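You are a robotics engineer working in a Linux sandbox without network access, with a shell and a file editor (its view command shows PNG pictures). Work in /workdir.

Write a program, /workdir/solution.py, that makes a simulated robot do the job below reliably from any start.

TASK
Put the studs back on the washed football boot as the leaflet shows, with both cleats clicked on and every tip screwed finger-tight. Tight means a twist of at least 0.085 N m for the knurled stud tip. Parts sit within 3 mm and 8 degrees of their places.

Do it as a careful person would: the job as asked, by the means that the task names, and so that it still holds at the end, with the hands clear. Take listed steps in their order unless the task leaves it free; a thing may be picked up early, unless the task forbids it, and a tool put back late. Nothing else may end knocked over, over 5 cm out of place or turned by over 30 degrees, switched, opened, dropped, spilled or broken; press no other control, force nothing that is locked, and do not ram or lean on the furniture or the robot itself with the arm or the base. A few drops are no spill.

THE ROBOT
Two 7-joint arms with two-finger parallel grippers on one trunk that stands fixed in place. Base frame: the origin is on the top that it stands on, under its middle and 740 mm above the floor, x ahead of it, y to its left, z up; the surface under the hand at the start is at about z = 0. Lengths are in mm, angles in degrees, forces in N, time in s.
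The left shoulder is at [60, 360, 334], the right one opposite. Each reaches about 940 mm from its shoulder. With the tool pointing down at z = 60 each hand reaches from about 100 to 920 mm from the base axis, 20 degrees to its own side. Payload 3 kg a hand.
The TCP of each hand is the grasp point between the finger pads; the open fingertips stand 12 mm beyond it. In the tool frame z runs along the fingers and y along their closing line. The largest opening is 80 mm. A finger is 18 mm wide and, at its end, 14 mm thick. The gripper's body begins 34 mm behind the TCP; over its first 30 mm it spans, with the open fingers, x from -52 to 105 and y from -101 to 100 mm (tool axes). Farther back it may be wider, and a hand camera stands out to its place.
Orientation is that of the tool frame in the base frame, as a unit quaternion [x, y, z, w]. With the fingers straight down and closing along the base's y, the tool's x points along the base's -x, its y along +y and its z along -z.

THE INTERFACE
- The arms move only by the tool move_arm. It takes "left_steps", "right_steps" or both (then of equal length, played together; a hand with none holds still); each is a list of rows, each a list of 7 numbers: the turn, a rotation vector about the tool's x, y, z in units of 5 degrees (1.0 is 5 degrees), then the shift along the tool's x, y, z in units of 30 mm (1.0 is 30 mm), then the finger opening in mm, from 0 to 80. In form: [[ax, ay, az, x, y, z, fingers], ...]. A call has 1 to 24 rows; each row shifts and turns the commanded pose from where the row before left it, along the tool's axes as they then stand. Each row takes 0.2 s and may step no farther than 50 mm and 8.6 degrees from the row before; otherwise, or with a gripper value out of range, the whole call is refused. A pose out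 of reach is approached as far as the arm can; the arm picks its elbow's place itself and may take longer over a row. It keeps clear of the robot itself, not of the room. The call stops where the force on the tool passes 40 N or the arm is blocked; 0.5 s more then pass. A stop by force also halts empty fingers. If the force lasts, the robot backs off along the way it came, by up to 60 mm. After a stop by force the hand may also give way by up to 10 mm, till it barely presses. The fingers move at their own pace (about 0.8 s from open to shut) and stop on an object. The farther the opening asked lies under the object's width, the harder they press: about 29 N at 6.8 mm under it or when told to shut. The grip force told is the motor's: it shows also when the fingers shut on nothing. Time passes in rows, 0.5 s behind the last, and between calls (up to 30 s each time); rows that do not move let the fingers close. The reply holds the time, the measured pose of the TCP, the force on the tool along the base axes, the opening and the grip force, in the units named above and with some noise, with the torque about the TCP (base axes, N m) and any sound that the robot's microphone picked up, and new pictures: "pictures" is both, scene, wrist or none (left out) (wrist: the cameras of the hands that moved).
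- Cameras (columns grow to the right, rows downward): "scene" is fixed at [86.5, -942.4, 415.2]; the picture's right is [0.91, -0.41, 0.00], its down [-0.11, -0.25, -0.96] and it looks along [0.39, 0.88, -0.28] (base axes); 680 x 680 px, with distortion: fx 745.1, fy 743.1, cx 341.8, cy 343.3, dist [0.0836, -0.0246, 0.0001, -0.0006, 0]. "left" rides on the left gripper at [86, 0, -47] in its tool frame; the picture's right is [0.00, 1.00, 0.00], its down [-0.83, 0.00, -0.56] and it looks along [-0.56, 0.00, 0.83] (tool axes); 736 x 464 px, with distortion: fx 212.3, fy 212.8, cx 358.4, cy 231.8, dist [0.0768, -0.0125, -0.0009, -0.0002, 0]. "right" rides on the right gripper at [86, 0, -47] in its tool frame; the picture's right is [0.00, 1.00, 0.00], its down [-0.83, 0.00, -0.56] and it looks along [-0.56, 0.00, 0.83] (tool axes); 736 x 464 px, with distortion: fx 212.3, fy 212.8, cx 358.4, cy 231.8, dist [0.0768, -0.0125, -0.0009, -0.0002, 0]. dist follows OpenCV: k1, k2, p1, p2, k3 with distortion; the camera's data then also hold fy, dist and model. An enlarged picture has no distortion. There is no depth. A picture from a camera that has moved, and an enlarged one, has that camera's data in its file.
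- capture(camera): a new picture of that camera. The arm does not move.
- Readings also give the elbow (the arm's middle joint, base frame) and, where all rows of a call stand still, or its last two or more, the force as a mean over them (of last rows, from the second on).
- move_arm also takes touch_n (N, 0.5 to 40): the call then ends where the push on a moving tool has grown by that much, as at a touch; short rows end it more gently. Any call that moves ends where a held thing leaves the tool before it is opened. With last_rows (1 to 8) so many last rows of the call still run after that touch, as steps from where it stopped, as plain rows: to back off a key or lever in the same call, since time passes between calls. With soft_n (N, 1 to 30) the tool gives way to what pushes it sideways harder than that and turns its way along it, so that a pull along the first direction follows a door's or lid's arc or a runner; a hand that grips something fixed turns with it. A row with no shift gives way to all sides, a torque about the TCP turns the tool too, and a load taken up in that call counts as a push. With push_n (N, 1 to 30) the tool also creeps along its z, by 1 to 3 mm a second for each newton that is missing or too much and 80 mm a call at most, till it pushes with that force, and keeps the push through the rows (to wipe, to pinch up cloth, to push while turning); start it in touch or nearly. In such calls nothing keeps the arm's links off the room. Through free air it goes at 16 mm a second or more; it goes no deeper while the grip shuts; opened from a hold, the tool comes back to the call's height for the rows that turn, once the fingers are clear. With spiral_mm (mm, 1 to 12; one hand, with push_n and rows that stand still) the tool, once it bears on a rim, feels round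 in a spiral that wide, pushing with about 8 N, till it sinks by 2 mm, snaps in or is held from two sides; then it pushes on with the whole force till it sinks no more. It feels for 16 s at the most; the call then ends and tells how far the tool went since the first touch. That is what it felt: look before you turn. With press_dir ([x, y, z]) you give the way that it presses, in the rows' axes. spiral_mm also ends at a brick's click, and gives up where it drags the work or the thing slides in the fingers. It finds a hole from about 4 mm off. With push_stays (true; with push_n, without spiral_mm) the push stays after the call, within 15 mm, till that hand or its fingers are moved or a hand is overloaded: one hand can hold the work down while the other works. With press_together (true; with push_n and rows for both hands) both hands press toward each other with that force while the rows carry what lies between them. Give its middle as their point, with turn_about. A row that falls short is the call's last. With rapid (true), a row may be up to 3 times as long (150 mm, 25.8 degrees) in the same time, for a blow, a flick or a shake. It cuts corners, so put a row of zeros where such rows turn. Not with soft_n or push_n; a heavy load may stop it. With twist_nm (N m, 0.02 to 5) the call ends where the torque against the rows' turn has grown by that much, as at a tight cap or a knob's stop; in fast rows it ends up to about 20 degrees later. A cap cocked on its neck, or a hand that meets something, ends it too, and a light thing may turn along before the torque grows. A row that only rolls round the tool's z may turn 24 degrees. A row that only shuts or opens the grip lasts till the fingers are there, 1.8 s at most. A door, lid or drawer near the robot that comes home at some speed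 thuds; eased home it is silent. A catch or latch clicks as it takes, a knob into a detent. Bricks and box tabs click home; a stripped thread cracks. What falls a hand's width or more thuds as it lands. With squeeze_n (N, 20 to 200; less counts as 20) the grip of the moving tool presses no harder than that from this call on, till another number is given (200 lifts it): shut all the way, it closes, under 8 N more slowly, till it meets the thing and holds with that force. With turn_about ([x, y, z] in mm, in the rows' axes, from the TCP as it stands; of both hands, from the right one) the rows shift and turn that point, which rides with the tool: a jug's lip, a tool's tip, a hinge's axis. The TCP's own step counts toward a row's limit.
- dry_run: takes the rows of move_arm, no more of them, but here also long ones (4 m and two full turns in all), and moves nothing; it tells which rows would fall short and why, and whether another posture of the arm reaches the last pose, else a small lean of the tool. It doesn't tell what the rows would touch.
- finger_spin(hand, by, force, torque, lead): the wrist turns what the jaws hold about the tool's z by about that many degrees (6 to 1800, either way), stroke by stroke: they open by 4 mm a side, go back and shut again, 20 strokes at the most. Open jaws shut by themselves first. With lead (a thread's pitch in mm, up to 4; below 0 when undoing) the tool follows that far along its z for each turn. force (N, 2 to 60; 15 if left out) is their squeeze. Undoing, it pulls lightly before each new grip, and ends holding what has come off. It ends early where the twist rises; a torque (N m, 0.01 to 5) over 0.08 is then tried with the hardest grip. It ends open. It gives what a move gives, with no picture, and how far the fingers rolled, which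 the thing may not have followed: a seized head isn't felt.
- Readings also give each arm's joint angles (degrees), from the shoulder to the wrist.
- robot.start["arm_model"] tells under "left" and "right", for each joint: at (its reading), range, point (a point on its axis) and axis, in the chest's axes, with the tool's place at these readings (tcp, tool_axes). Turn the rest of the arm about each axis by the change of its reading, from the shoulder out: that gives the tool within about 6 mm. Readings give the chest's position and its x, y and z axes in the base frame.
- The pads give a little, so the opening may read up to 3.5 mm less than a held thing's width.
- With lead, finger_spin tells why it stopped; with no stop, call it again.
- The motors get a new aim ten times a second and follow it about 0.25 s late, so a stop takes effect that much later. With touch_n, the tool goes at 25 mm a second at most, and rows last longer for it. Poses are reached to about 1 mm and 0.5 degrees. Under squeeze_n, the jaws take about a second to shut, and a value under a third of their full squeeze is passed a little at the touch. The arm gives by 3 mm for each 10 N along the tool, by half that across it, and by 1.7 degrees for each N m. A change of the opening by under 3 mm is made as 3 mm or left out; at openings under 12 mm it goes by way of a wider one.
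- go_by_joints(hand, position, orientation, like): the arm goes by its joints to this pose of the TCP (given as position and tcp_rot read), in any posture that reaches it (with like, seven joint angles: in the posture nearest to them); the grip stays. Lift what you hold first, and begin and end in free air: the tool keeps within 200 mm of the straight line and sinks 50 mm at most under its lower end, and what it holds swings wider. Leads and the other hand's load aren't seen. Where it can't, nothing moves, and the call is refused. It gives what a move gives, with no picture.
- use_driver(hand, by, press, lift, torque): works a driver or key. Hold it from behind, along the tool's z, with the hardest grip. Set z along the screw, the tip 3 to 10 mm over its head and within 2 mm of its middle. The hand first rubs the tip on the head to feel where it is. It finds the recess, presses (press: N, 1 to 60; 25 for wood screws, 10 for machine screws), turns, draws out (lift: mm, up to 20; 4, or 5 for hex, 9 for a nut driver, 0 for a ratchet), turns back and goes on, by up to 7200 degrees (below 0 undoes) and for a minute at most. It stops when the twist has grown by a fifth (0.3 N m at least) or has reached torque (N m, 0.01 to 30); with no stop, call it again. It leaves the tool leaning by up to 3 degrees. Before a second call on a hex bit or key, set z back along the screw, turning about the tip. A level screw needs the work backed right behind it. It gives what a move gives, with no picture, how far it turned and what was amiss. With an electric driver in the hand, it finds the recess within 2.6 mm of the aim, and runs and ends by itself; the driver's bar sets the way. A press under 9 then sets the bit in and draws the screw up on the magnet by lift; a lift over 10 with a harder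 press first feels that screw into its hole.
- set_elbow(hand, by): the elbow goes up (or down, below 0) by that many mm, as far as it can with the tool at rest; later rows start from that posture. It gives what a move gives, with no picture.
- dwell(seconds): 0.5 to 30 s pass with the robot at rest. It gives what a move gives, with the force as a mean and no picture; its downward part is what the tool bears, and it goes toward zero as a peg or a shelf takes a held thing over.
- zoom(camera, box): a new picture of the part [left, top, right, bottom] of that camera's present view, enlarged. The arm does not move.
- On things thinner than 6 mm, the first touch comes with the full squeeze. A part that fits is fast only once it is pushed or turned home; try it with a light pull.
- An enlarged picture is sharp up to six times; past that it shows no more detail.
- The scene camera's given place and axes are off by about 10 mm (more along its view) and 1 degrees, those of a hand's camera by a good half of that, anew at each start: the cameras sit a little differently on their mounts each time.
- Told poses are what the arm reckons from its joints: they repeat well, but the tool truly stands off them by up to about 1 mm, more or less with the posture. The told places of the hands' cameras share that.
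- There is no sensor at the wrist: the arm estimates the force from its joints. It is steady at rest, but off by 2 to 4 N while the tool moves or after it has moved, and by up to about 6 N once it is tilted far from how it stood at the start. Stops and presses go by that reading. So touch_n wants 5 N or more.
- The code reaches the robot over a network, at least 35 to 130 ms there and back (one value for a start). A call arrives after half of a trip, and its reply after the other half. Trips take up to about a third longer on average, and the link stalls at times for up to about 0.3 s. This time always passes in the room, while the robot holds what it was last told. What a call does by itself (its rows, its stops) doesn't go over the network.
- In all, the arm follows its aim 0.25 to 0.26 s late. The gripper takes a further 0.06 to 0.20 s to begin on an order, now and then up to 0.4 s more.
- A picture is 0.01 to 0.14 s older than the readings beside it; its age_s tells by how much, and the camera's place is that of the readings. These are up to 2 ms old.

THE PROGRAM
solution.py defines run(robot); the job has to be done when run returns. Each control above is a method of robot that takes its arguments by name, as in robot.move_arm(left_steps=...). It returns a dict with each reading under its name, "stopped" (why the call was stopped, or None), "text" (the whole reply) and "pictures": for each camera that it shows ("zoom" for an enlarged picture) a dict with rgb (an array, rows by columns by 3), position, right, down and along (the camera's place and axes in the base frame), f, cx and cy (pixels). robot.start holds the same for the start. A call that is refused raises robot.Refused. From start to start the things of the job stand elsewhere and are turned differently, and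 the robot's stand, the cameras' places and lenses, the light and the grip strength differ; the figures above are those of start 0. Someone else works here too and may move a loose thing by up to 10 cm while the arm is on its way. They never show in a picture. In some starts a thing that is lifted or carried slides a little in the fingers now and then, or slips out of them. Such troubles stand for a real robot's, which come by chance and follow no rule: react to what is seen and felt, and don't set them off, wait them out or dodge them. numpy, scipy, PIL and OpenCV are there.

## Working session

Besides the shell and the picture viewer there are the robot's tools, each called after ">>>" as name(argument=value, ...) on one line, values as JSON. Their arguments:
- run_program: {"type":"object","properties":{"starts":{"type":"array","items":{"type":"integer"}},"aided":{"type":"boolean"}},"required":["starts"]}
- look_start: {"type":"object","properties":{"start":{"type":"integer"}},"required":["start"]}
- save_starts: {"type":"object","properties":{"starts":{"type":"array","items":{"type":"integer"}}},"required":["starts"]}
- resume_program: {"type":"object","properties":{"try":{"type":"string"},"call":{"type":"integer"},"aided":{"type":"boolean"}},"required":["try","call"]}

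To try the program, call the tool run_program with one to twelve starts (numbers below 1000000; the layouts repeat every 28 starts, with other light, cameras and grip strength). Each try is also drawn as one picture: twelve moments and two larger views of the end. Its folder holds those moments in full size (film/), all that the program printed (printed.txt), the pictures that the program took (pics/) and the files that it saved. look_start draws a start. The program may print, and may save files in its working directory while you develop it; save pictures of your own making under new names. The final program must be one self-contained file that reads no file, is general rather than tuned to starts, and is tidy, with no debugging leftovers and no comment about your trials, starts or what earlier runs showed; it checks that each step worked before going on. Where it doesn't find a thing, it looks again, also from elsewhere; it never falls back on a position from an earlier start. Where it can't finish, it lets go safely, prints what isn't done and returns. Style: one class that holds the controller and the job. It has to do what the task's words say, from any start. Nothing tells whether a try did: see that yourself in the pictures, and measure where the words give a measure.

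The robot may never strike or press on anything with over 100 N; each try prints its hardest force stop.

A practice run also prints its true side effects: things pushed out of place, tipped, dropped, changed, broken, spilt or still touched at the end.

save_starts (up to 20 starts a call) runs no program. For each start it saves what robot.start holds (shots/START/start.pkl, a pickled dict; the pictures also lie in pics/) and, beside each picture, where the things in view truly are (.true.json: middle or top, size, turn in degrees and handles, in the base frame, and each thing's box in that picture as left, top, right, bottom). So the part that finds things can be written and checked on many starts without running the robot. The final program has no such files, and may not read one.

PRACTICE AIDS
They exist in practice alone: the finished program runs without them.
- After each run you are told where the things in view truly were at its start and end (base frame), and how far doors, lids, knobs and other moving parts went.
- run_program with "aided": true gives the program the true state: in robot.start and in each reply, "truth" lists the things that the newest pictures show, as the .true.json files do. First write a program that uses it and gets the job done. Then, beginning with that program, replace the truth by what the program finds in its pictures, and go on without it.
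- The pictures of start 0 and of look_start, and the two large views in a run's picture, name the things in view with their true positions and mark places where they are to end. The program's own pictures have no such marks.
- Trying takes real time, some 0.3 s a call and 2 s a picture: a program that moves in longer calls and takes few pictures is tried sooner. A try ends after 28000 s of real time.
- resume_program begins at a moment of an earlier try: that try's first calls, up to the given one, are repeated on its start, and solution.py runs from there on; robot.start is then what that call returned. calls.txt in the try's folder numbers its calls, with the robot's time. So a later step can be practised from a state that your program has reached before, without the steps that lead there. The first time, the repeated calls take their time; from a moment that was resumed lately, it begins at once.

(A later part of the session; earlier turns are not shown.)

>>> run_program(starts=[58,59,60,63,64,65,68,69,71,72,73,81], aided=false)

```text
start 58: the program ran to its end; ended at 2007 s after 970 calls; force stops 0; side effects: none; picture: runs/042_start58/film.png
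truly, at the start (base frame, mm): orange stud collar middle [355.0, 288.0, 21.0], turned -110.0 degrees; orange stud collar middle [338.0, 240.0, 21.0], turned -110.0 degrees; white stud collar middle [321.0, 193.0, 20.0], turned -110.0 degrees; white stud collar middle [304.0, 146.0, 20.0], turned -110.0 degrees; white stud collar middle [385.0, 224.0, 20.0], turned -110.0 degrees; blue cleat middle [236.0, 282.0, 7.0], turned -141.0 degrees; knurled stud tip middle [434.0, -143.0, 8.0], turned -84.0 degrees; boot leaflet middle [513.0, -442.0, 133.0], turned -89.0 degrees; peg board middle [353.0, 208.0, 10.0], turned -110.0 degrees
truly, at the end (base frame, mm): orange stud collar middle [315.0, -12.0, 149.0], turned 159.0 degrees; orange stud collar middle [274.0, -10.0, 149.0], turned -135.0 degrees; white stud collar middle [319.0, -108.0, 147.0], turned 18.0 degrees; white stud collar middle [319.0, -153.0, 146.0], turned -32.0 degrees; white stud collar middle [264.0, -106.0, 147.0], turned -110.0 degrees; white stud collar middle [261.0, -152.0, 146.0], turned -139.0 degrees; blue cleat middle [291.0, -130.0, 150.0], turned 47.0 degrees; blue cleat middle [286.0, -192.0, 150.0], turned -17.0 degrees; knurled stud tip middle [320.0, -108.0, 153.0], turned -10.0 degrees; knurled stud tip middle [261.0, -151.0, 152.0], turned -117.0 degrees; knurled stud tip middle [273.0, -11.0, 156.0], turned -157.0 degrees; knurled stud tip middle [319.0, -153.0, 152.0], turned 78.0 degrees; knurled stud tip middle [264.0, -106.0, 153.0], turned 167.0 degrees; knurled stud tip middle [315.0, -12.0, 156.0], turned 146.0 degrees
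Trying again: the white collar has shifted in the fingers
All studs are on the boot.
clock 2007.4 done 14

start 59: the program ran to its end; ended at 2077 s after 1020 calls; force stops 0; side effects: none; picture: runs/042_start59/film.png
truly, at the start (base frame, mm): orange stud collar middle [191.0, 258.0, 21.0], turned -73.0 degrees; orange stud collar middle [206.0, 210.0, 21.0], turned -73.0 degrees; white stud collar middle [220.0, 162.0, 20.0], turned -73.0 degrees; white stud collar middle [234.0, 114.0, 20.0], turned -73.0 degrees; white stud collar middle [239.0, 272.0, 20.0], turned -73.0 degrees; white stud collar middle [253.0, 224.0, 20.0], turned -73.0 degrees; blue cleat middle [395.0, 384.0, 7.0], turned 84.0 degrees; blue cleat middle [286.0, 368.0, 7.0], turned -138.0 degrees; knurled stud tip middle [200.0, -234.0, 8.0], turned 45.0 degrees; knurled stud tip middle [265.0, -282.0, 8.0], turned 125.0 degrees; knurled stud tip middle [416.0, -315.0, 8.0], turned -31.0 degrees; knurled stud tip middle [211.0, -179.0, 8.0], turned -155.0 degrees; knurled stud tip middle [323.0, -412.0, 8.0], turned -171.0 degrees; knurled stud tip middle [422.0, -201.0, 8.0], turned 144.0 degrees; boot leaflet middle [626.0, -247.0, 133.0], turned -94.0 degrees
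truly, at the end (base frame, mm): orange stud collar middle [312.0, 40.0, 149.0], turned -142.0 degrees; orange stud collar middle [271.0, 40.0, 149.0], turned -110.0 degrees; white stud collar middle [262.0, -56.0, 147.0], turned -11.0 degrees; white stud collar middle [319.0, -102.0, 146.0], turned -77.0 degrees; white stud collar middle [261.0, -101.0, 147.0], turned -46.0 degrees; white stud collar middle [318.0, -57.0, 147.0], turned 169.0 degrees; blue cleat middle [291.0, -79.0, 150.0], turned 169.0 degrees; blue cleat middle [287.0, -141.0, 150.0], turned -16.0 degrees; knurled stud tip middle [263.0, -56.0, 153.0], turned -136.0 degrees; knurled stud tip middle [319.0, -102.0, 152.0], turned 160.0 degrees; knurled stud tip middle [270.0, 40.0, 156.0], turned -140.0 degrees; knurled stud tip middle [261.0, -101.0, 152.0], turned -165.0 degrees; knurled stud tip middle [319.0, -57.0, 153.0], turned -52.0 degrees; knurled stud tip middle [312.0, 39.0, 156.0], turned -76.0 degrees
Trying again: the tip has shifted in the fingers
All studs are on the boot.
clock 2076.7 done 14

start 60: the program ran to its end; ended at 1559 s after 893 calls; force stops 0; side effects: none; picture: runs/042_start60/film.png
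truly, at the start (base frame, mm): orange stud collar middle [344.0, 413.0, 21.0], turned -101.0 degrees; orange stud collar middle [335.0, 364.0, 21.0], turned -101.0 degrees; white stud collar middle [325.0, 315.0, 20.0], turned -101.0 degrees; white stud collar middle [316.0, 266.0, 20.0], turned -101.0 degrees; white stud collar middle [394.0, 404.0, 20.0], turned -101.0 degrees; white stud collar middle [384.0, 354.0, 20.0], turned -101.0 degrees; blue cleat middle [384.0, 145.0, 7.0], turned 138.0 degrees; blue cleat middle [357.0, -36.0, 7.0], turned -2.0 degrees; knurled stud tip middle [403.0, -317.0, 8.0], turned -173.0 degrees; knurled stud tip middle [410.0, 26.0, 8.0], turned -4.0 degrees; knurled stud tip middle [210.0, -208.0, 8.0], turned 131.0 degrees; knurled stud tip middle [360.0, -300.0, 8.0], turned -62.0 degrees; knurled stud tip middle [231.0, -91.0, 8.0], turned 142.0 degrees; knurled stud tip middle [426.0, -167.0, 8.0], turned 43.0 degrees; football boot middle [290.0, 50.0, 96.0], turned -90.0 degrees; peg board middle [355.0, 335.0, 10.0], turned -101.0 degrees
truly, at the end (base frame, mm): orange stud collar middle [309.0, 139.0, 149.0], turned -71.0 degrees; orange stud collar middle [267.0, 139.0, 149.0], turned 147.0 degrees; white stud collar middle [262.0, 42.0, 147.0], turned 180.0 degrees; white stud collar middle [262.0, -4.0, 146.0], turned -120.0 degrees; white stud collar middle [320.0, -2.0, 146.0], turned -15.0 degrees; white stud collar middle [318.0, 43.0, 147.0], turned 67.0 degrees; blue cleat middle [290.0, 20.0, 150.0], turned -19.0 degrees; blue cleat middle [289.0, -42.0, 150.0], turned -14.0 degrees; knurled stud tip middle [308.0, 139.0, 156.0], turned -144.0 degrees; knurled stud tip middle [262.0, -3.0, 152.0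], turned 125.0 degrees; knurled stud tip middle [261.0, 42.0, 153.0], turned -42.0 degrees; knurled stud tip middle [266.0, 138.0, 156.0], turned -108.0 degrees; knurled stud tip middle [320.0, -1.0, 152.0], turned -113.0 degrees; knurled stud tip middle [317.0, 44.0, 152.0], turned -141.0 degrees
All studs are on the boot.
clock 1558.6 done 14

start 63: the program ran to its end; ended at 2928 s after 1501 calls; force stops 0; side effects: none; picture: runs/042_start63/film.png
truly, at the start (base frame, mm): orange stud collar middle [363.0, 374.0, 21.0], turned -83.0 degrees; orange stud collar middle [369.0, 324.0, 21.0], turned -83.0 degrees; white stud collar middle [375.0, 275.0, 20.0], turned -83.0 degrees; white stud collar middle [381.0, 225.0, 20.0], turned -83.0 degrees; white stud collar middle [412.0, 380.0, 20.0], turned -83.0 degrees; white stud collar middle [419.0, 331.0, 20.0], turned -83.0 degrees; blue cleat middle [414.0, 25.0, 7.0], turned -27.0 degrees; blue cleat middle [372.0, 147.0, 7.0], turned -95.0 degrees; knurled stud tip middle [356.0, -307.0, 8.0], turned 119.0 degrees; knurled stud tip middle [219.0, -264.0, 8.0], turned -108.0 degrees; knurled stud tip middle [383.0, -48.0, 8.0], turned 106.0 degrees; knurled stud tip middle [408.0, -173.0, 8.0], turned 99.0 degrees; knurled stud tip middle [209.0, -64.0, 8.0], turned 126.0 degrees; boot leaflet middle [583.0, -150.0, 133.0], turned -88.0 degrees; peg board middle [397.0, 303.0, 10.0], turned -83.0 degrees; football boot middle [290.0, 50.0, 96.0], turned -90.0 degrees
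truly, at the end (base frame, mm): orange stud collar middle [306.0, 141.0, 149.0], turned 167.0 degrees; orange stud collar middle [265.0, 140.0, 149.0], turned -72.0 degrees; white stud collar middle [261.0, 43.0, 147.0], turned -127.0 degrees; white stud collar middle [316.0, 45.0, 147.0], turned 60.0 degrees; white stud collar middle [319.0, 1.0, 146.0], turned 24.0 degrees; white stud collar middle [262.0, -1.0, 147.0], turned -104.0 degrees; blue cleat middle [288.0, -41.0, 150.0], turned -137.0 degrees; blue cleat middle [289.0, 22.0, 150.0], turned -12.0 degrees; knurled stud tip middle [307.0, 141.0, 156.0], turned -89.0 degrees; knurled stud tip middle [265.0, 140.0, 156.0], turned 116.0 degrees; knurled stud tip middle [316.0, 45.0, 153.0], turned -144.0 degrees; knurled stud tip middle [260.0, 44.0, 153.0], turned -148.0 degrees; knurled stud tip middle [319.0, 0.0, 152.0], turned -140.0 degrees; knurled stud tip middle [261.0, -1.0, 152.0], turned 102.0 degrees
Trying again: the cleat slipped out of the fingers
Trying again: no cleat could be gripped upright
Trying again: the tip does not stand in its bush
All studs are on the boot.
clock 2927.6 done 14

start 64: the program ran to its end; ended at 1756 s after 892 calls; force stops 0; side effects: none; picture: runs/042_start64/film.png
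truly, at the start (base frame, mm): orange stud collar middle [389.0, 305.0, 21.0], turned -89.0 degrees; orange stud collar middle [390.0, 255.0, 21.0], turned -89.0 degrees; white stud collar middle [390.0, 205.0, 20.0], turned -89.0 degrees; white stud collar middle [391.0, 155.0, 20.0], turned -89.0 degrees; white stud collar middle [439.0, 305.0, 20.0], turned -89.0 degrees; white stud collar middle [440.0, 255.0, 20.0], turned -89.0 degrees; blue cleat middle [473.0, 186.0, 7.0], turned 103.0 degrees; blue cleat middle [314.0, 150.0, 7.0], turned 174.0 degrees; knurled stud tip middle [382.0, -354.0, 8.0], turned -169.0 degrees; knurled stud tip middle [216.0, 20.0, 8.0], turned -157.0 degrees; knurled stud tip middle [421.0, -144.0, 8.0], turned -58.0 degrees; knurled stud tip middle [418.0, -189.0, 8.0], turned -148.0 degrees; knurled stud tip middle [392.0, -82.0, 8.0], turned 123.0 degrees; boot leaflet middle [637.0, -238.0, 133.0], turned -90.0 degrees; football boot middle [290.0, 0.0, 96.0], turned -90.0 degrees; peg board middle [415.0, 230.0, 10.0], turned -89.0 degrees
truly, at the end (base frame, mm): orange stud collar middle [315.0, 90.0, 149.0], turned -112.0 degrees; orange stud collar middle [274.0, 92.0, 149.0], turned 124.0 degrees; white stud collar middle [263.0, -3.0, 147.0], turned -140.0 degrees; white stud collar middle [318.0, -6.0, 147.0], turned 79.0 degrees; white stud collar middle [318.0, -51.0, 147.0], turned -14.0 degrees; white stud collar middle [260.0, -49.0, 147.0], turned -90.0 degrees; blue cleat middle [284.0, -90.0, 150.0], turned 12.0 degrees; blue cleat middle [290.0, -27.0, 150.0], turned -23.0 degrees; knurled stud tip middle [274.0, 92.0, 156.0], turned -154.0 degrees; knurled stud tip middle [260.0, -49.0, 152.0],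 turned -83.0 degrees; knurled stud tip middle [319.0, -6.0, 153.0], turned -12.0 degrees; knurled stud tip middle [318.0, -51.0, 152.0], turned 150.0 degrees; knurled stud tip middle [316.0, 90.0, 156.0], turned -34.0 degrees; knurled stud tip middle [263.0, -4.0, 153.0], turned 177.0 degrees
All studs are on the boot.
clock 1756.2 done 14

start 65: the program ran to its end; ended at 4441 s after 1901 calls; force stops 0; side effects: none; picture: runs/042_start65/film.png
truly, at the start (base frame, mm): orange stud collar middle [401.0, 350.0, 21.0], turned -111.0 degrees; orange stud collar middle [383.0, 304.0, 21.0], turned -111.0 degrees; white stud collar middle [365.0, 257.0, 20.0], turned -111.0 degrees; white stud collar middle [347.0, 210.0, 20.0], turned -111.0 degrees; white stud collar middle [448.0, 332.0, 20.0], turned -111.0 degrees; white stud collar middle [430.0, 286.0, 20.0], turned -111.0 degrees; blue cleat middle [211.0, 238.0, 7.0], turned -25.0 degrees; blue cleat middle [436.0, 99.0, 7.0], turned 29.0 degrees; knurled stud tip middle [223.0, -313.0, 8.0], turned 146.0 degrees; knurled stud tip middle [200.0, -164.0, 8.0], turned -103.0 degrees; knurled stud tip middle [384.0, -18.0, 8.0], turned 174.0 degrees; knurled stud tip middle [212.0, 161.0, 8.0], turned -97.0 degrees; knurled stud tip middle [355.0, -96.0, 8.0], turned -38.0 degrees; knurled stud tip middle [258.0, -338.0, 8.0], turned 133.0 degrees; peg board middle [398.0, 271.0, 10.0], turned -111.0 degrees; football boot middle [290.0, 50.0, 96.0], turned -90.0 degrees
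truly, at the end (base frame, mm): orange stud collar middle [315.0, 138.0, 149.0], turned 70.0 degrees; orange stud collar middle [274.0, 140.0, 149.0], turned 138.0 degrees; white stud collar middle [263.0, 45.0, 147.0], turned -162.0 degrees; white stud collar middle [317.0, -3.0, 146.0], turned -66.0 degrees; white stud collar middle [259.0, -1.0, 146.0], turned -121.0 degrees; white stud collar middle [317.0, 42.0, 147.0], turned 39.0 degrees; blue cleat middle [283.0, -42.0, 150.0], turned 11.0 degrees; blue cleat middle [289.0, 21.0, 150.0], turned 116.0 degrees; knurled stud tip middle [316.0, 138.0, 156.0], turned -28.0 degrees; knurled stud tip middle [318.0, 42.0, 153.0], turned -12.0 degrees; knurled stud tip middle [317.0, -3.0, 152.0], turned -164.0 degrees; knurled stud tip middle [259.0, 0.0, 152.0], turned -94.0 degrees; knurled stud tip middle [274.0, 140.0, 156.0], turned -94.0 degrees; knurled stud tip middle [262.0, 45.0, 153.0], turned -13.0 degrees
Trying again: the white collar slipped out of the fingers
Trying again: no white collar is to be found within reach
Trying again: no white collar is to be found within reach
Trying again: no white collar is to be found within reach
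Trying again: no white collar is to be found within reach
Trying again: the tip slipped out of the fingers
Trying again: no tip could be gripped upright
Trying again: no tip could be gripped upright
Trying again: no tip could be gripped upright
All studs are on the boot.
clock 4440.8 done 14

start 68: the program ran to its end; ended at 1640 s after 964 calls; force stops 0; side effects: none; picture: runs/042_start68/film.png
truly, at the start (base frame, mm): orange stud collar middle [377.0, 448.0, 21.0], turned -113.0 degrees; orange stud collar middle [358.0, 402.0, 21.0], turned -113.0 degrees; white stud collar middle [339.0, 356.0, 20.0], turned -113.0 degrees; white stud collar middle [320.0, 309.0, 20.0], turned -113.0 degrees; white stud collar middle [423.0, 429.0, 20.0], turned -113.0 degrees; white stud collar middle [404.0, 383.0, 20.0], turned -113.0 degrees; blue cleat middle [376.0, 210.0, 7.0], turned 13.0 degrees; knurled stud tip middle [331.0, 222.0, 8.0], turned -128.0 degrees; knurled stud tip middle [210.0, -60.0, 8.0], turned -60.0 degrees; knurled stud tip middle [346.0, -5.0, 8.0], turned -90.0 degrees; knurled stud tip middle [162.0, -246.0, 8.0], turned -97.0 degrees; knurled stud tip middle [361.0, 127.0, 8.0], turned -163.0 degrees; knurled stud tip middle [226.0, -290.0, 8.0], turned 158.0 degrees; football boot middle [240.0, 100.0, 96.0], turned -90.0 degrees; boot leaflet middle [587.0, -119.0, 133.0], turned -93.0 degrees; peg board middle [372.0, 369.0, 10.0], turned -113.0 degrees
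truly, at the end (base frame, mm): orange stud collar middle [223.0, 190.0, 149.0], turned -77.0 degrees; orange stud collar middle [264.0, 189.0, 149.0], turned -115.0 degrees; white stud collar middle [267.0, 93.0, 147.0], turned 63.0 degrees; white stud collar middle [212.0, 95.0, 147.0], turned -176.0 degrees; white stud collar middle [267.0, 47.0, 146.0], turned -2.0 degrees; white stud collar middle [209.0, 50.0, 146.0], turned -121.0 degrees; blue cleat middle [239.0, 71.0, 150.0], turned 86.0 degrees; blue cleat middle [234.0, 9.0, 150.0], turned 116.0 degrees; knurled stud tip middle [267.0, 48.0, 152.0], turned -94.0 degrees; knurled stud tip middle [268.0, 93.0, 153.0], turned -113.0 degrees; knurled stud tip middle [222.0, 190.0, 156.0], turned 24.0 degrees; knurled stud tip middle [209.0, 50.0, 152.0], turned 71.0 degrees; knurled stud tip middle [212.0, 95.0, 153.0], turned -98.0 degrees; knurled stud tip middle [264.0, 189.0, 156.0], turned 1.0 degrees
All studs are on the boot.
clock 1640.1 done 14

start 69: the program ran to its end; ended at 1682 s after 856 calls; force stops 0; side effects: none; picture: runs/042_start69/film.png
truly, at the start (base frame, mm): orange stud collar middle [236.0, 268.0, 21.0], turned -59.0 degrees; orange stud collar middle [262.0, 225.0, 21.0], turned -59.0 degrees; white stud collar middle [287.0, 182.0, 20.0], turned -59.0 degrees; white stud collar middle [313.0, 139.0, 20.0], turned -59.0 degrees; white stud collar middle [279.0, 294.0, 20.0], turned -59.0 degrees; white stud collar middle [305.0, 251.0, 20.0], turned -59.0 degrees; blue cleat middle [443.0, 62.0, 7.0], turned 127.0 degrees; blue cleat middle [273.0, 362.0, 7.0], turned -62.0 degrees; knurled stud tip middle [386.0, -118.0, 8.0], turned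 150.0 degrees; boot leaflet middle [577.0, -222.0, 133.0], turned -84.0 degrees; football boot middle [290.0, -50.0, 96.0], turned -90.0 degrees; drilled block middle [354.0, -288.0, 9.0], turned -72.0 degrees
truly, at the end (base frame, mm): orange stud collar middle [315.0, 40.0, 149.0], turned -179.0 degrees; orange stud collar middle [273.0, 42.0, 149.0], turned 37.0 degrees; white stud collar middle [262.0, -54.0, 147.0], turned -161.0 degrees; white stud collar middle [318.0, -56.0, 147.0], turned 63.0 degrees; white stud collar middle [317.0, -101.0, 147.0], turned 122.0 degrees; white stud collar middle [259.0, -99.0, 147.0], turned 23.0 degrees; blue cleat middle [290.0, -78.0, 150.0], turned -127.0 degrees; blue cleat middle [284.0, -140.0, 150.0], turned 110.0 degrees; knurled stud tip middle [263.0, -54.0, 153.0], turned 150.0 degrees; knurled stud tip middle [260.0, -99.0, 152.0], turned -75.0 degrees; knurled stud tip middle [318.0, -101.0, 152.0], turned 58.0 degrees; knurled stud tip middle [318.0, -56.0, 153.0], turned 41.0 degrees; knurled stud tip middle [315.0, 40.0, 156.0], turned 84.0 degrees; knurled stud tip middle [273.0, 42.0, 156.0], turned -34.0 degrees
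Trying again: the orange collar slipped out of the fingers
All studs are on the boot.
clock 1682.4 done 14

start 71: the program ran to its end; ended at 1528 s after 890 calls; force stops 0; side effects: none; picture: runs/042_start71/film.png
truly, at the start (base frame, mm): orange stud collar middle [349.0, 300.0, 21.0], turned -80.0 degrees; orange stud collar middle [358.0, 250.0, 21.0], turned -80.0 degrees; white stud collar middle [366.0, 201.0, 20.0], turned -80.0 degrees; white stud collar middle [374.0, 152.0, 20.0], turned -80.0 degrees; white stud collar middle [399.0, 308.0, 20.0], turned -80.0 degrees; white stud collar middle [407.0, 259.0, 20.0], turned -80.0 degrees; blue cleat middle [252.0, 356.0, 7.0], turned -28.0 degrees; blue cleat middle [232.0, 306.0, 7.0], turned -170.0 degrees; knurled stud tip middle [385.0, -423.0, 8.0], turned -156.0 degrees; knurled stud tip middle [412.0, -44.0, 8.0], turned 21.0 degrees; knurled stud tip middle [195.0, -103.0, 8.0], turned 100.0 degrees; knurled stud tip middle [338.0, -447.0, 8.0], turned -106.0 degrees; knurled stud tip middle [249.0, -228.0, 8.0], turned -76.0 degrees; knurled stud tip middle [351.0, -389.0, 8.0], turned -170.0 degrees; boot leaflet middle [653.0, -259.0, 133.0], turned -89.0 degrees; football boot middle [290.0, -50.0, 96.0], turned -90.0 degrees
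truly, at the end (base frame, mm): orange stud collar middle [315.0, 38.0, 149.0], turned -151.0 degrees; orange stud collar middle [273.0, 40.0, 149.0], turned 134.0 degrees; white stud collar middle [263.0, -56.0, 147.0], turned 173.0 degrees; white stud collar middle [318.0, -58.0, 147.0], turned 73.0 degrees; white stud collar middle [317.0, -102.0, 146.0], turned -138.0 degrees; white stud collar middle [260.0, -101.0, 146.0], turned -104.0 degrees; blue cleat middle [284.0, -142.0, 150.0], turned 74.0 degrees; blue cleat middle [289.0, -79.0, 150.0], turned -125.0 degrees; knurled stud tip middle [273.0, 40.0, 156.0], turned 76.0 degrees; knurled stud tip middle [315.0, 38.0, 156.0], turned -150.0 degrees; knurled stud tip middle [260.0, -101.0, 152.0], turned 124.0 degrees; knurled stud tip middle [318.0, -103.0, 152.0], turned 114.0 degrees; knurled stud tip middle [318.0, -58.0, 153.0], turned -69.0 degrees; knurled stud tip middle [262.0, -56.0, 153.0], turned -75.0 degrees
All studs are on the boot.
clock 1527.8 done 14

start 72: the program ran to its end; ended at 1680 s after 974 calls; force stops 0; side effects: none; picture: runs/042_start72/film.png
truly, at the start (base frame, mm): orange stud collar middle [419.0, 330.0, 21.0], turned -98.0 degrees; orange stud collar middle [412.0, 280.0, 21.0], turned -98.0 degrees; white stud collar middle [405.0, 231.0, 20.0], turned -98.0 degrees; white stud collar middle [398.0, 181.0, 20.0], turned -98.0 degrees; white stud collar middle [468.0, 323.0, 20.0], turned -98.0 degrees; white stud collar middle [461.0, 273.0, 20.0], turned -98.0 degrees; blue cleat middle [216.0, 110.0, 7.0], turned 79.0 degrees; blue cleat middle [219.0, 156.0, 7.0], turned 37.0 degrees; knurled stud tip middle [346.0, -112.0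, 8.0], turned -158.0 degrees; knurled stud tip middle [237.0, -245.0, 8.0], turned -72.0 degrees; knurled stud tip middle [398.0, -186.0, 8.0], turned -5.0 degrees; knurled stud tip middle [379.0, -264.0, 8.0], turned -90.0 degrees; knurled stud tip middle [237.0, -277.0, 8.0], turned 1.0 degrees; knurled stud tip middle [396.0, -155.0, 8.0], turned 36.0 degrees; boot leaflet middle [624.0, -182.0, 133.0], turned -86.0 degrees; peg board middle [433.0, 252.0, 10.0], turned -98.0 degrees
truly, at the end (base frame, mm): orange stud collar middle [314.0, 140.0, 149.0], turned 48.0 degrees; orange stud collar middle [272.0, 141.0, 149.0], turned 121.0 degrees; white stud collar middle [318.0, 44.0, 147.0], turned 37.0 degrees; white stud collar middle [262.0, 45.0, 147.0], turned -153.0 degrees; white stud collar middle [318.0, -2.0, 146.0], turned -10.0 degrees; white stud collar middle [260.0, 0.0, 146.0], turned -104.0 degrees; blue cleat middle [284.0, -40.0, 150.0], turned -135.0 degrees; blue cleat middle [289.0, 22.0, 150.0], turned -159.0 degrees; knurled stud tip middle [318.0, 44.0, 153.0], turned 45.0 degrees; knurled stud tip middle [314.0, 140.0, 156.0], turned 81.0 degrees; knurled stud tip middle [317.0, -1.0, 152.0], turned -82.0 degrees; knurled stud tip middle [259.0, 0.0, 152.0], turned -141.0 degrees; knurled stud tip middle [262.0, 45.0, 153.0], turned -156.0 degrees; knurled stud tip middle [272.0, 141.0, 156.0], turned 144.0 degrees
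All studs are on the boot.
clock 1680.2 done 14

start 73: the program ran to its end; ended at 1580 s after 888 calls; force stops 0; side effects: none; picture: runs/042_start73/film.png
truly, at the start (base frame, mm): orange stud collar middle [299.0, 323.0, 21.0], turned -107.0 degrees; orange stud collar middle [284.0, 276.0, 21.0], turned -107.0 degrees; white stud collar middle [269.0, 228.0, 20.0], turned -107.0 degrees; white stud collar middle [254.0, 180.0, 20.0], turned -107.0 degrees; white stud collar middle [347.0, 308.0, 20.0], turned -107.0 degrees; white stud collar middle [332.0, 260.0, 20.0], turned -107.0 degrees; blue cleat middle [219.0, 30.0, 7.0], turned -74.0 degrees; blue cleat middle [427.0, -83.0, 7.0], turned -38.0 degrees; knurled stud tip middle [235.0, -332.0, 8.0], turned 131.0 degrees; knurled stud tip middle [357.0, -1.0, 8.0], turned 41.0 degrees; knurled stud tip middle [386.0, -152.0, 8.0], turned 149.0 degrees; knurled stud tip middle [429.0, -169.0, 8.0], turned 124.0 degrees; boot leaflet middle [620.0, -238.0, 133.0], turned -103.0 degrees
truly, at the end (base frame, mm): orange stud collar middle [313.0, 43.0, 149.0], turned -112.0 degrees; orange stud collar middle [271.0, 44.0, 149.0], turned -31.0 degrees; white stud collar middle [263.0, -52.0, 147.0], turned -92.0 degrees; white stud collar middle [260.0, -98.0, 147.0], turned -152.0 degrees; white stud collar middle [319.0, -99.0, 147.0], turned 98.0 degrees; white stud collar middle [318.0, -53.0, 147.0], turned 153.0 degrees; blue cleat middle [290.0, -76.0, 150.0], turned -163.0 degrees; blue cleat middle [286.0, -138.0, 150.0], turned 57.0 degrees; knurled stud tip middle [318.0, -99.0, 152.0], turned 178.0 degrees; knurled stud tip middle [262.0, -53.0, 153.0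], turned 142.0 degrees; knurled stud tip middle [260.0, -98.0, 152.0], turned -35.0 degrees; knurled stud tip middle [318.0, -54.0, 153.0], turned -60.0 degrees; knurled stud tip middle [313.0, 43.0, 156.0], turned 62.0 degrees; knurled stud tip middle [271.0, 43.0, 156.0], turned -164.0 degrees
All studs are on the boot.
clock 1580.0 done 14

start 81: the program ran to its end; ended at 1521 s after 800 calls; force stops 0; side effects: none; picture: runs/042_start81/film.png
truly, at the start (base frame, mm): orange stud collar middle [145.0, 237.0, 21.0], turned -74.0 degrees; orange stud collar middle [159.0, 188.0, 21.0], turned -74.0 degrees; white stud collar middle [172.0, 140.0, 20.0], turned -74.0 degrees; white stud collar middle [186.0, 92.0, 20.0], turned -74.0 degrees; white stud collar middle [193.0, 250.0, 20.0], turned -74.0 degrees; white stud collar middle [207.0, 202.0, 20.0], turned -74.0 degrees; blue cleat middle [340.0, 75.0, 7.0], turned -17.0 degrees; blue cleat middle [143.0, 9.0, 7.0], turned -21.0 degrees; knurled stud tip middle [118.0, -162.0, 8.0], turned 30.0 degrees; knurled stud tip middle [277.0, -276.0, 8.0], turned 105.0 degrees; knurled stud tip middle [344.0, -93.0, 8.0], turned -124.0 degrees; knurled stud tip middle [321.0, -188.0, 8.0], turned -34.0 degrees; boot leaflet middle [511.0, -423.0, 133.0], turned -92.0 degrees
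truly, at the end (base frame, mm): orange stud collar middle [215.0, -63.0, 149.0], turned -35.0 degrees; orange stud collar middle [173.0, -61.0, 149.0], turned -90.0 degrees; white stud collar middle [163.0, -156.0, 147.0], turned -140.0 degrees; white stud collar middle [218.0, -158.0, 147.0], turned 62.0 degrees; white stud collar middle [219.0, -204.0, 146.0], turned 114.0 degrees; white stud collar middle [160.0, -203.0, 146.0], turned 49.0 degrees; blue cleat middle [190.0, -180.0, 150.0], turned 65.0 degrees; blue cleat middle [185.0, -242.0, 150.0], turned 20.0 degrees; knurled stud tip middle [118.0, -162.0, 8.0], turned 30.0 degrees; knurled stud tip middle [215.0, -62.0, 156.0], turned -45.0 degrees; knurled stud tip middle [299.0, -533.0, 8.0], turned 123.0 degrees; knurled stud tip middle [173.0, -61.0, 156.0], turned 36.0 degrees; knurled stud tip middle [327.0, 100.0, 7.0], turned 9.0 degrees; knurled stud tip middle [157.0, -492.0, 8.0], turned 37.0 degrees
Trying again: the left camera does not find the boot and the leaflet
Trying again: the tip has shifted in the fingers
Trying again: the tip slipped out of the fingers
Trying again: there is no free way for the right arm
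Trying again: there is no free way for the right arm
Trying again: there is no free way for the right arm
Trying again: there is no free way for the right arm
Trying again: there is no free way for the right arm
Giving up: there is no free way for the right arm
Not fitted: tip, tip, tip, tip
clock 1521.3 done 10
```

```bash
cd /workdir; tail -32 runs/042_start81/log.txt | cut -c1-260; head -3 runs/042_start81/log.txt | cut -c1-200
```

```text
1318   excess left white [ 29.  -50.  146.4] -> -0.4  
1320  next_step  -> None DONE boot[ 189.8 -153.8    0. ] 
1320   plan_fetch 2 None cpu41
1320   plan_fetch 6 <r [188  47 -12  -5  10] c16.4 (tip [ 121.3 -161.2    8. ]  1.17)> cpu55
1356   travel RAISED Trouble('there is no free way for the right arm') p[ 181.1 -236.8 1003.9] F[-0.5 -1.2  1.8] w20.4 g0.1 [  45.5  -40.1    0.1   65.2   -0.3   89.8 -119.4]
1356   pick RAISED Trouble('there is no free way for the right arm') p[ 181.1 -236.8 1003.9] F[-0.5 -1.2  1.8] w20.4 g0.1 [  45.5  -40.1    0.1   65.2   -0.3   89.8 -119.4]
1356  next_step RAISED Trouble('there is no free way for the right arm') 
1356   plan_fetch 2 None cpu35
1356   plan_fetch 6 <r [188  47 -12  -5  10] c18.4 (tip [ 121.3 -161.2    8. ]  1.17)> cpu52
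1386   travel RAISED Trouble('there is no free way for the right arm') p[ 181.2 -236.7 1003.8] F[-0.5 -1.2  1.9] w20.4 g0.0 [  45.5  -40.1    0.1   65.2   -0.3   89.8 -119.4]
1386   pick RAISED Trouble('there is no free way for the right arm') p[ 181.2 -236.7 1003.8] F[-0.5 -1.2  1.9] w20.4 g0.0 [  45.5  -40.1    0.1   65.2   -0.3   89.8 -119.4]
1386  next_step RAISED Trouble('there is no free way for the right arm') 
1386   plan_fetch 2 None cpu33
1386   plan_fetch 6 <r [188  47 -12  -5  10] c20.4 (tip [ 121.3 -161.2    8. ]  1.17)> cpu46
1417   travel RAISED Trouble('there is no free way for the right arm') p[ 181.2 -236.7 1003.8] F[-0.7 -1.2  1.9] w20.4 g0.0 [  45.5  -40.1    0.1   65.2   -0.3   89.8 -119.4]
1417   pick RAISED Trouble('there is no free way for the right arm') p[ 181.2 -236.7 1003.8] F[-0.7 -1.2  1.9] w20.4 g0.0 [  45.5  -40.1    0.1   65.2   -0.3   89.8 -119.4]
1417  next_step RAISED Trouble('there is no free way for the right arm') 
1417   plan_fetch 2 None cpu34
1417   plan_fetch 6 <r [188  47 -12  -5  10] c22.4 (tip [ 121.3 -161.2    8. ]  1.17)> cpu51
1448   travel RAISED Trouble('there is no free way for the right arm') p[ 181.2 -236.8 1003.9] F[-0.6 -1.2  1.9] w20.4 g0.0 [  45.5  -40.1    0.1   65.2   -0.3   89.8 -119.4]
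1448   pick RAISED Trouble('there is no free way for the right arm') p[ 181.2 -236.8 1003.9] F[-0.6 -1.2  1.9] w20.4 g0.0 [  45.5  -40.1    0.1   65.2   -0.3   89.8 -119.4]
1448  next_step RAISED Trouble('there is no free way for the right arm') 
1448   plan_fetch 2 None cpu35
1448   plan_fetch 6 <r [188  47 -12  -5  10] c24.4 (tip [ 121.3 -161.2    8. ]  1.17)> cpu51
1479   travel RAISED Trouble('there is no free way for the right arm') p[ 181.2 -236.7 1003.9] F[-0.7 -1.3  2. ] w20.4 g0.0 [  45.5  -40.1    0.1   65.2   -0.3   89.8 -119.4]
1479   pick RAISED Trouble('there is no free way for the right arm') p[ 181.2 -236.7 1003.9] F[-0.7 -1.3  2. ] w20.4 g0.0 [  45.5  -40.1    0.1   65.2   -0.3   89.8 -119.4]
1479  next_step RAISED Trouble('there is no free way for the right arm') 
1479   plan_fetch 2 None cpu40
1479   plan_fetch 6 <r [188  47 -12  -5  10] c26.4 (tip [ 121.3 -161.2    8. ]  1.17)> cpu52
1510   travel RAISED Trouble('there is no free way for the right arm') p[ 181.2 -236.8 1003.9] F[-0.5 -1.4  1.9] w20.4 g0.1 [  45.5  -40.1    0.1   65.2   -0.3   89.8 -119.4]
1510   pick RAISED Trouble('there is no free way for the right arm') p[ 181.2 -236.8 1003.9] F[-0.5 -1.4  1.9] w20.4 g0.1 [  45.5  -40.1    0.1   65.2   -0.3   89.8 -119.4]
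1510  next_step RAISED Trouble('there is no free way for the right arm') 
30  get_bearings RAISED Trouble('the left camera does not find the boot and the leaflet') p[ 329.1 -137.2  443.2] F[ 0.9 -1.2  1.4] w80.0 g0.1
75  get_bearings left -> None mount[3.2, -3.89, -12.47, 0.24, 0.03, -0.05] sole[ 189.4 -149.2   -0.1    0.1] leaf[ 414.3 -416.7   -2.7] cpu11
114  get_bearings right -> None mount[0.21, 2.7, 12.23, 0.04, -0.17, 0.01] sole[ 190.3 -149.6   -0.1    0.6] leaf[ 416.3 -416.7   -2.7] 
```

```bash
cd /workdir && grep -n "RAISED" runs/042_start65/log.txt | cut -c1-200; grep -n "RAISED" runs/042_start63/log.txt | cut -c1-200
```

```text
117:853    travel RAISED Trouble('the white collar slipped out of the fingers') p[460.6  86.1 237. ] F[-0.2 -1.1  2.9] w0.0 g21.8 [ 58.6  14.7 -10.8 114.3   2.   50.8 -59.2]
118:853   put_aside RAISED Trouble('the white collar slipped out of the fingers') p[460.6  86.1 237. ] F[-0.2 -1.1  2.9] w0.0 g21.8
119:853  next_step RAISED Trouble('the white collar slipped out of the fingers') 
124:986  next_step RAISED Trouble('no white collar is to be found within reach') 
128:1113  next_step RAISED Trouble('no white collar is to be found within reach') 
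132:1238  next_step RAISED Trouble('no white collar is to be found within reach') 
136:1366  next_step RAISED Trouble('no white collar is to be found within reach') 
210:2167   travel RAISED Trouble('the tip slipped out of the fingers') p[388.3 -20.8 269.5] F[-1.2 -1.9  0.1] w0.0 g19.8 [ 50.5  -3.2  -1.1 132.3  -0.6  50.8  -9.5]
211:2167  next_step RAISED Trouble('the tip slipped out of the fingers') 
284:3113  next_step RAISED Trouble('no tip could be gripped upright') 
321:3623  next_step RAISED Trouble('no tip could be gripped upright') 
358:4128  next_step RAISED Trouble('no tip could be gripped upright') 
8:133    travel RAISED Trouble('the cleat slipped out of the fingers') p[202.4  15.4 201.2] F[ 0.2  1.4 -1.2] w0.0 g26.7 [ 97.3 -14.9 -28.5 155.6 -20.3  36.8  22.4]
9:133   put_aside RAISED Trouble('the cleat slipped out of the fingers') p[202.4  15.4 201.2] F[ 0.2  1.4 -1.2] w0.0 g26.7
10:133  next_step RAISED Trouble('the cleat slipped out of the fingers') 
78:1043  next_step RAISED Trouble('no cleat could be gripped upright') 
210:1929   screw_in RAISED Trouble('the tip does not stand in its bush') p[263.7  46.3 167. ] F[-1.3  1.1  0.2] w0.0 g27.6
211:1929  next_step RAISED Trouble('the tip does not stand in its bush') 
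```

```bash
cd /workdir && sed -n 112,146p runs/042_start65/log.txt | cut -c1-330 | sed 's/{.peg board.*}//' ; echo ...; sed -n 207,216p runs/042_start65/log.txt | cut -c1-250| sed 's/{.peg board.*}//'
```

```text
822  next_step  -> None DONE boot[289.   50.1   0.2] 
822   plan_fetch 1 <r [192   0   0  -6   9] c2.7 (white [346.9 210.7  19.5]  1.74)> 
838   examine right -> (white [347.1 210.3  19.5]  2.00) k30 w25.0  
844     descend [-0.3  0.  -0.1] 
847    check_grip right -> (white [-4.5  0.2 10.1]  0.56) k31 w17.0  
853    travel RAISED Trouble('the white collar slipped out of the fingers') p[460.6  86.1 237. ] F[-0.2 -1.1  2.9] w0.0 g21.8 [ 58.6  14.7 -10.8 114.3   2.   50.8 -59.2]
853   put_aside RAISED Trouble('the white collar slipped out of the fingers') p[460.6  86.1 237. ] F[-0.2 -1.1  2.9] w0.0 g21.8
853  next_step RAISED Trouble('the white collar slipped out of the fingers') 
861  survey [460.6  86.1 237. ] -> None  t[383 -18]1.6 t[212 161]1.4 t[ 258 -338]1.4 t[ 200 -166]1.3 t[ 47 279]1.2 t[445 104]1.0 t[329 161]1.0 
898   survey [[ 189.    50.1] [ 359.   300.1] [ 409.    50.1] [ 359.   -> None  t[383 -19]1.6 t[211 161]1.4 t[ 258 -339]1.3 t[ 200 -166]1.3 t[ 47 278]1.2 t[443 103]1.2 cpu14
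946   survey [[ 199.   220.1] [ 459.   200.1] [ 459.   -99.9] [ 199.   -> None  t[383 -18]1.6 t[212 162]1.4 t[  49 -280]1.2 t[ 47 278]1.2 t[ 259 -342]1.2 t[ 200 -164]1.2 t[442 100]1.2 t[247  26]1.1 c[294 -41]1.1 t[ 272 -116]1.0 t[ 373 -132]0.9 cpu14
986   survey [[ 309.   480.1] [ 519.   430.1] [ 589.   150.1] [ 309.   -> None  t[384 -19]1.6 t[ 257 -339]1.5 t[212 162]1.4 t[ 198 -166]1.3 t[  49 -280]1.2 t[ 47 278]1.2 t[247  26]1.1 t[443 105]1.1 c[294 -41]1.1 cpu10
986  next_step RAISED Trouble('no white collar is to be found within reach') 
1024   survey [[ 189.    50.1] [ 359.   300.1] [ 409.    50.1] [ 359.   -> None  t[383 -18]1.6 t[212 161]1.4 t[ 258 -339]1.4 t[ 200 -167]1.3 t[  49 -280]1.2 t[ 47 278]1.2 t[440  98]1.2 cpu14
1072   survey [[ 199.   220.1] [ 459.   200.1] [ 459.   -99.9] [ 199.   -> None  t[383 -18]1.6 t[212 162]1.4 t[ 258 -342]1.2 t[  49 -280]1.2 t[ 47 278]1.2 t[ 200 -165]1.2 t[442 101]1.2 t[246  28]1.1 t[ 277 -125]1.1 c[296 -43]1.0 t[ 373 -132]0.9 cpu14
1113   survey [[ 309.   480.1] [ 519.   430.1] [ 589.   150.1] [ 309.   -> None  t[384 -18]1.6 t[ 257 -339]1.5 t[212 162]1.4 t[ 199 -166]1.3 t[  49 -280]1.2 t[ 47 278]1.2 t[246  28]1.1 t[447 113]1.1 c[296 -43]1.0 cpu10
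1113  next_step RAISED Trouble('no white collar is to be found within reach') 
1149   survey [[ 189.    50.1] [ 359.   300.1] [ 409.    50.1] [ 359.   -> None  t[384 -18]1.6 t[212 160]1.4 t[ 258 -339]1.4 t[ 200 -167]1.3 t[439  99]1.2 t[  49 -280]1.2 t[ 47 278]1.2 cpu15
1199   survey [[ 199.   220.1] [ 459.   200.1] [ 459.   -99.9] [ 199.   -> None  t[383 -18]1.6 t[212 161]1.4 t[ 259 -342]1.2 t[  49 -280]1.2 t[ 47 278]1.2 t[ 200 -165]1.2 t[444 100]1.2 t[247  29]1.1 c[295 -41]1.1 t[ 373 -132]0.9 cpu13
1238   survey [[ 309.   480.1] [ 519.   430.1] [ 589.   150.1] [ 309.   -> None  t[384 -18]1.6 t[ 257 -339]1.4 t[212 161]1.4 t[ 198 -166]1.3 t[  49 -280]1.2 t[ 47 278]1.2 t[247  29]1.1 t[447 113]1.1 c[295 -41]1.1 cpu10
1238  next_step RAISED Trouble('no white collar is to be found within reach') 
1277   survey [[ 189.    50.1] [ 359.   300.1] [ 409.    50.1] [ 359.   -> None  t[384 -18]1.6 t[ 258 -339]1.4 t[212 161]1.3 t[ 200 -166]1.3 t[ 48 279]1.2 t[  49 -280]1.2 t[440  98]1.2 cpu13
1326   survey [[ 199.   220.1] [ 459.   200.1] [ 459.   -99.9] [ 199.   -> None  t[383 -18]1.6 t[212 161]1.4 t[ 259 -338]1.2 t[ 48 279]1.2 t[  49 -280]1.2 t[ 199 -164]1.2 t[441 104]1.2 t[247  29]1.1 t[ 272 -116]1.0 t[ 373 -132]0.9 cpu12
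1366   survey [[ 309.   480.1] [ 519.   430.1] [ 589.   150.1] [ 309.   -> None  t[384 -18]1.6 t[ 257 -339]1.5 t[212 161]1.4 t[ 198 -166]1.3 t[ 48 279]1.2 t[  49 -280]1.2 t[247  29]1.1 t[445 105]1.1 cpu9
1366  next_step RAISED Trouble('no white collar is to be found within reach') 
1402   survey [[ 189.    50.1] [ 359.   300.1] [ 409.    50.1] [ 359.   -> None  t[383 -19]1.6 t[212 161]1.4 t[ 258 -339]1.4 t[ 200 -166]1.3 t[ 47 278]1.2 t[  49 -280]1.2 t[439  99]1.2 cpu14
1450   survey [[ 199.   220.1] [ 459.   200.1] [ 459.   -99.9] [ 199.   -> None  t[383 -18]1.6 t[212 161]1.4 t[ 47 278]1.2 t[ 259 -342]1.2 t[  49 -280]1.2 t[ 200 -165]1.1 w[444 104]1.1 t[247  27]1.1 t[ 373 -131]0.9 cpu13
1450   plan_fetch 1 <l [180   0   0   0   0] c2.2 (white [443.5 103.9   3.5]  1.12)> 
1476   examine left -> (white [443.7 105.5   8.9] [0.45, 0.89, 0.0] 2.00) k32 w25.0  
1478   plan_fetch 1 <l [63 50  0 -2  9] c2.0 (white [443.7 105.5   8.9] [0.45, 0.89, 0.0] 2.00)> 
1489   examine left -> (white [443.3 105.3   8.9] [-0.45, -0.89, 0.0] 2.00) k33 w25.0  
1490   plan_fetch 1 <r [63  0  0  0  9] c2.5 (white [443.3 105.3   8.9] [-0.45, -0.89, 0.0] 2.00)> cpu14
1520   examine right -> (white [442.  104.5   8.9] [0.45, 0.89, 0.0] 2.00) k34 w25.0  
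1521   plan_fetch 1 <l [63 50  0 -2  9] c2.0 (white [442.  104.5   8.9] [0.45, 0.89, 0.0] 2.00)> 
1540   examine left -> (white [443.4 105.7   8.9] [-0.45, -0.89, 0.0] 2.00) k35 w25.0  
...
2120   plan_fetch 6 <l [216   0   0   0   0] c0.8 (tip [480.   48.1   8. ]  2.00)> 
2153   examine left -> (tip [480.  48.   8.]  2.00) k54 w20.3  
2160     descend [ 0.8  0.2 -0.2] 
2167   travel RAISED Trouble('the tip slipped out of the fingers') p[388.3 -20.8 269.5] F[-1.2 -1.9  0.1] w0.0 g19.8 [ 50.5  -3.2  -1.1 132.3  -0.6  50.8  -9.5]
2167  next_step RAISED Trouble('the tip slipped out of the fingers') 
2177  survey [388.3 -20.8 269.5] -> None  t[390 -51]1.6 t[212 161]1.4 t[ 47 278]1.2 t[  49 -280]1.2 t[247  27]1.1 
2194    excess right tip [-29.  -50.  146.4] -> -3.2  
2206    survey [262.8  -2.  146.2] -> None  t[390 -51]1.6 t[211 161]1.3 t[ 47 278]1.2 t[329 -25]1.2 t[  49 -280]1.2 t[246  26]1.1 
2206   make_good right tip [-29.  -50.  146.4] -> False  
2206   plan_fetch 3 <r [108   0   0   0   0] c1.2 (tip [329.5 -25.5 151.5]  1.23)> 
```

```bash
cd /workdir && sed -n 248,275p runs/042_start65/log.txt | cut -c1-200| sed 's/{.peg board.*}//'; echo ...; sed -n 355,372p runs/042_start65/log.txt | cut -c1-200| sed 's/{.peg board.*}//'
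```

```text
2612     descend [-0.3  0.4  0.1] 
2616    check_grip right -> (tip [5.3 0.2 7.5] [0.14, 0.0, 0.99] 0.64) k64 w12.8  
2632   put_aside right left right -> None <r [] c3.2 (tip [480.   48.4   8.8] [-0.71, 0.0, -0.71] 2.00)> 
2632   plan_fetch 2 None cpu36
2632   plan_fetch 3 <l [180   8   0  -1   9] c2.4 (tip [480.   48.4   8.8] [-0.71, 0.0, -0.71] 2.00)> cpu15
2678   examine left -> (tip [474.2  48.4   8. ]  2.00) k65 w21.0  
2679   plan_fetch 2 None cpu36
2679   plan_fetch 3 <r [64 50  0 -6  9] c1.3 (tip [474.2  48.4   8. ]  2.00)> cpu43
2728   examine right -> (tip [473.2  48.1   8. ]  2.00) k66 w20.8  
2733     descend [-0.5 -0.3  0.1] 
2736    check_grip right -> (tip [-2.8  0.1  8. ] [-0.77, -0.0, 0.64] 0.60) k67 w12.8  
2753   put_aside right left right -> None <r [] c1.3 (tip [480.  128.4   6.8] [-0.17, 0.98, 0.0] 2.00)> 
2753   plan_fetch 2 None cpu38
2753   plan_fetch 3 <l [100  50   0  -2   9] c4.0 (tip [480.  128.4   6.8] [-0.17, 0.98, 0.0] 2.00)> 
2798   examine left -> (tip [481.9 130.3   8. ]  2.00) k68 w21.0  
2799   plan_fetch 2 None cpu35
2799   plan_fetch 3 <l [168   0   0   0   0] c0.7 (tip [481.9 130.3   8. ]  2.00)> 
2842   examine left -> (tip [480.8 128.9   6.8] [-0.17, 0.99, 0.0] 2.00) k69 w21.0  
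2844   plan_fetch 2 None cpu36
2844   plan_fetch 3 <l [100  50   0  -2   9] c3.9 (tip [480.8 128.9   6.8] [-0.17, 0.99, 0.0] 2.00)> cpu37
2886   examine left -> (tip [481.6 130.6   8. ]  2.00) k70 w21.0  
2888   plan_fetch 2 None cpu35
2888   plan_fetch 3 <l [168   0   0   0   0] c0.7 (tip [481.6 130.6   8. ]  2.00)> 
2933   examine left -> (tip [480.9 128.9   6.8] [-0.18, 0.98, 0.0] 2.00) k71 w21.0  
2934   plan_fetch 2 None cpu34
2934   plan_fetch 3 <l [100  50   0  -2   9] c3.8 (tip [480.9 128.9   6.8] [-0.18, 0.98, 0.0] 2.00)> cpu34
2979   examine left -> (tip [482.1 130.6   8. ]  2.00) k72 w21.0  
2980   plan_fetch 2 None cpu33
...
4091   plan_fetch 2 None cpu37
4091   plan_fetch 3 <l [-132    8    0   -1    9] c1.6 (tip [487.  130.8   8.8] [-0.48, -0.52, -0.71] 2.00)> cpu52
4126   examine left -> (tip [481.1 129.1   6.8] [-0.18, 0.98, 0.0] 2.00) k99 w21.0  
4128  next_step RAISED Trouble('no tip could be gripped upright') 
4128   plan_fetch 2 None cpu36
4128   plan_fetch 3 <l [100  50   0  -2   9] c3.8 (tip [481.1 129.1   6.8] [-0.18, 0.98, 0.0] 2.00)> cpu39
4166   examine left -> (tip [481.4 130.3   8. ]  2.00) k100 w21.0  
4168   plan_fetch 2 None cpu47
4168   plan_fetch 3 <l [312   0   0   0   0] c0.7 (tip [481.4 130.3   8. ]  2.00)> 
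4209   examine left -> (tip [480.5 129.1   6.8] [-0.17, 0.99, 0.0] 2.00) k101 w21.0  
4210   plan_fetch 2 None cpu52
4210   plan_fetch 3 <l [100  50   0  -2   9] c3.9 (tip [480.5 129.1   6.8] [-0.17, 0.99, 0.0] 2.00)> cpu54
4248   examine left -> (tip [484.6 129.5   6.8] [-0.24, 0.97, 0.0] 2.00) k102 w21.0  
4254     descend [ 0.   0.2 -0.2] 
4257    check_grip left -> (tip [-1.9  0.2 11. ] [-0.6, -0.0, -0.8] 0.55) k103 w12.6  
4282   put_aside left left right -> None <l [] c3.1 (tip [ 282.8 -224.9   26. ]  2.00)> 
4282   plan_fetch 2 None cpu51
4282   plan_fetch 3 <l [312   0   0   0   0] c0.4 (tip [ 282.8 -224.9   26. ]  2.00)> 
```

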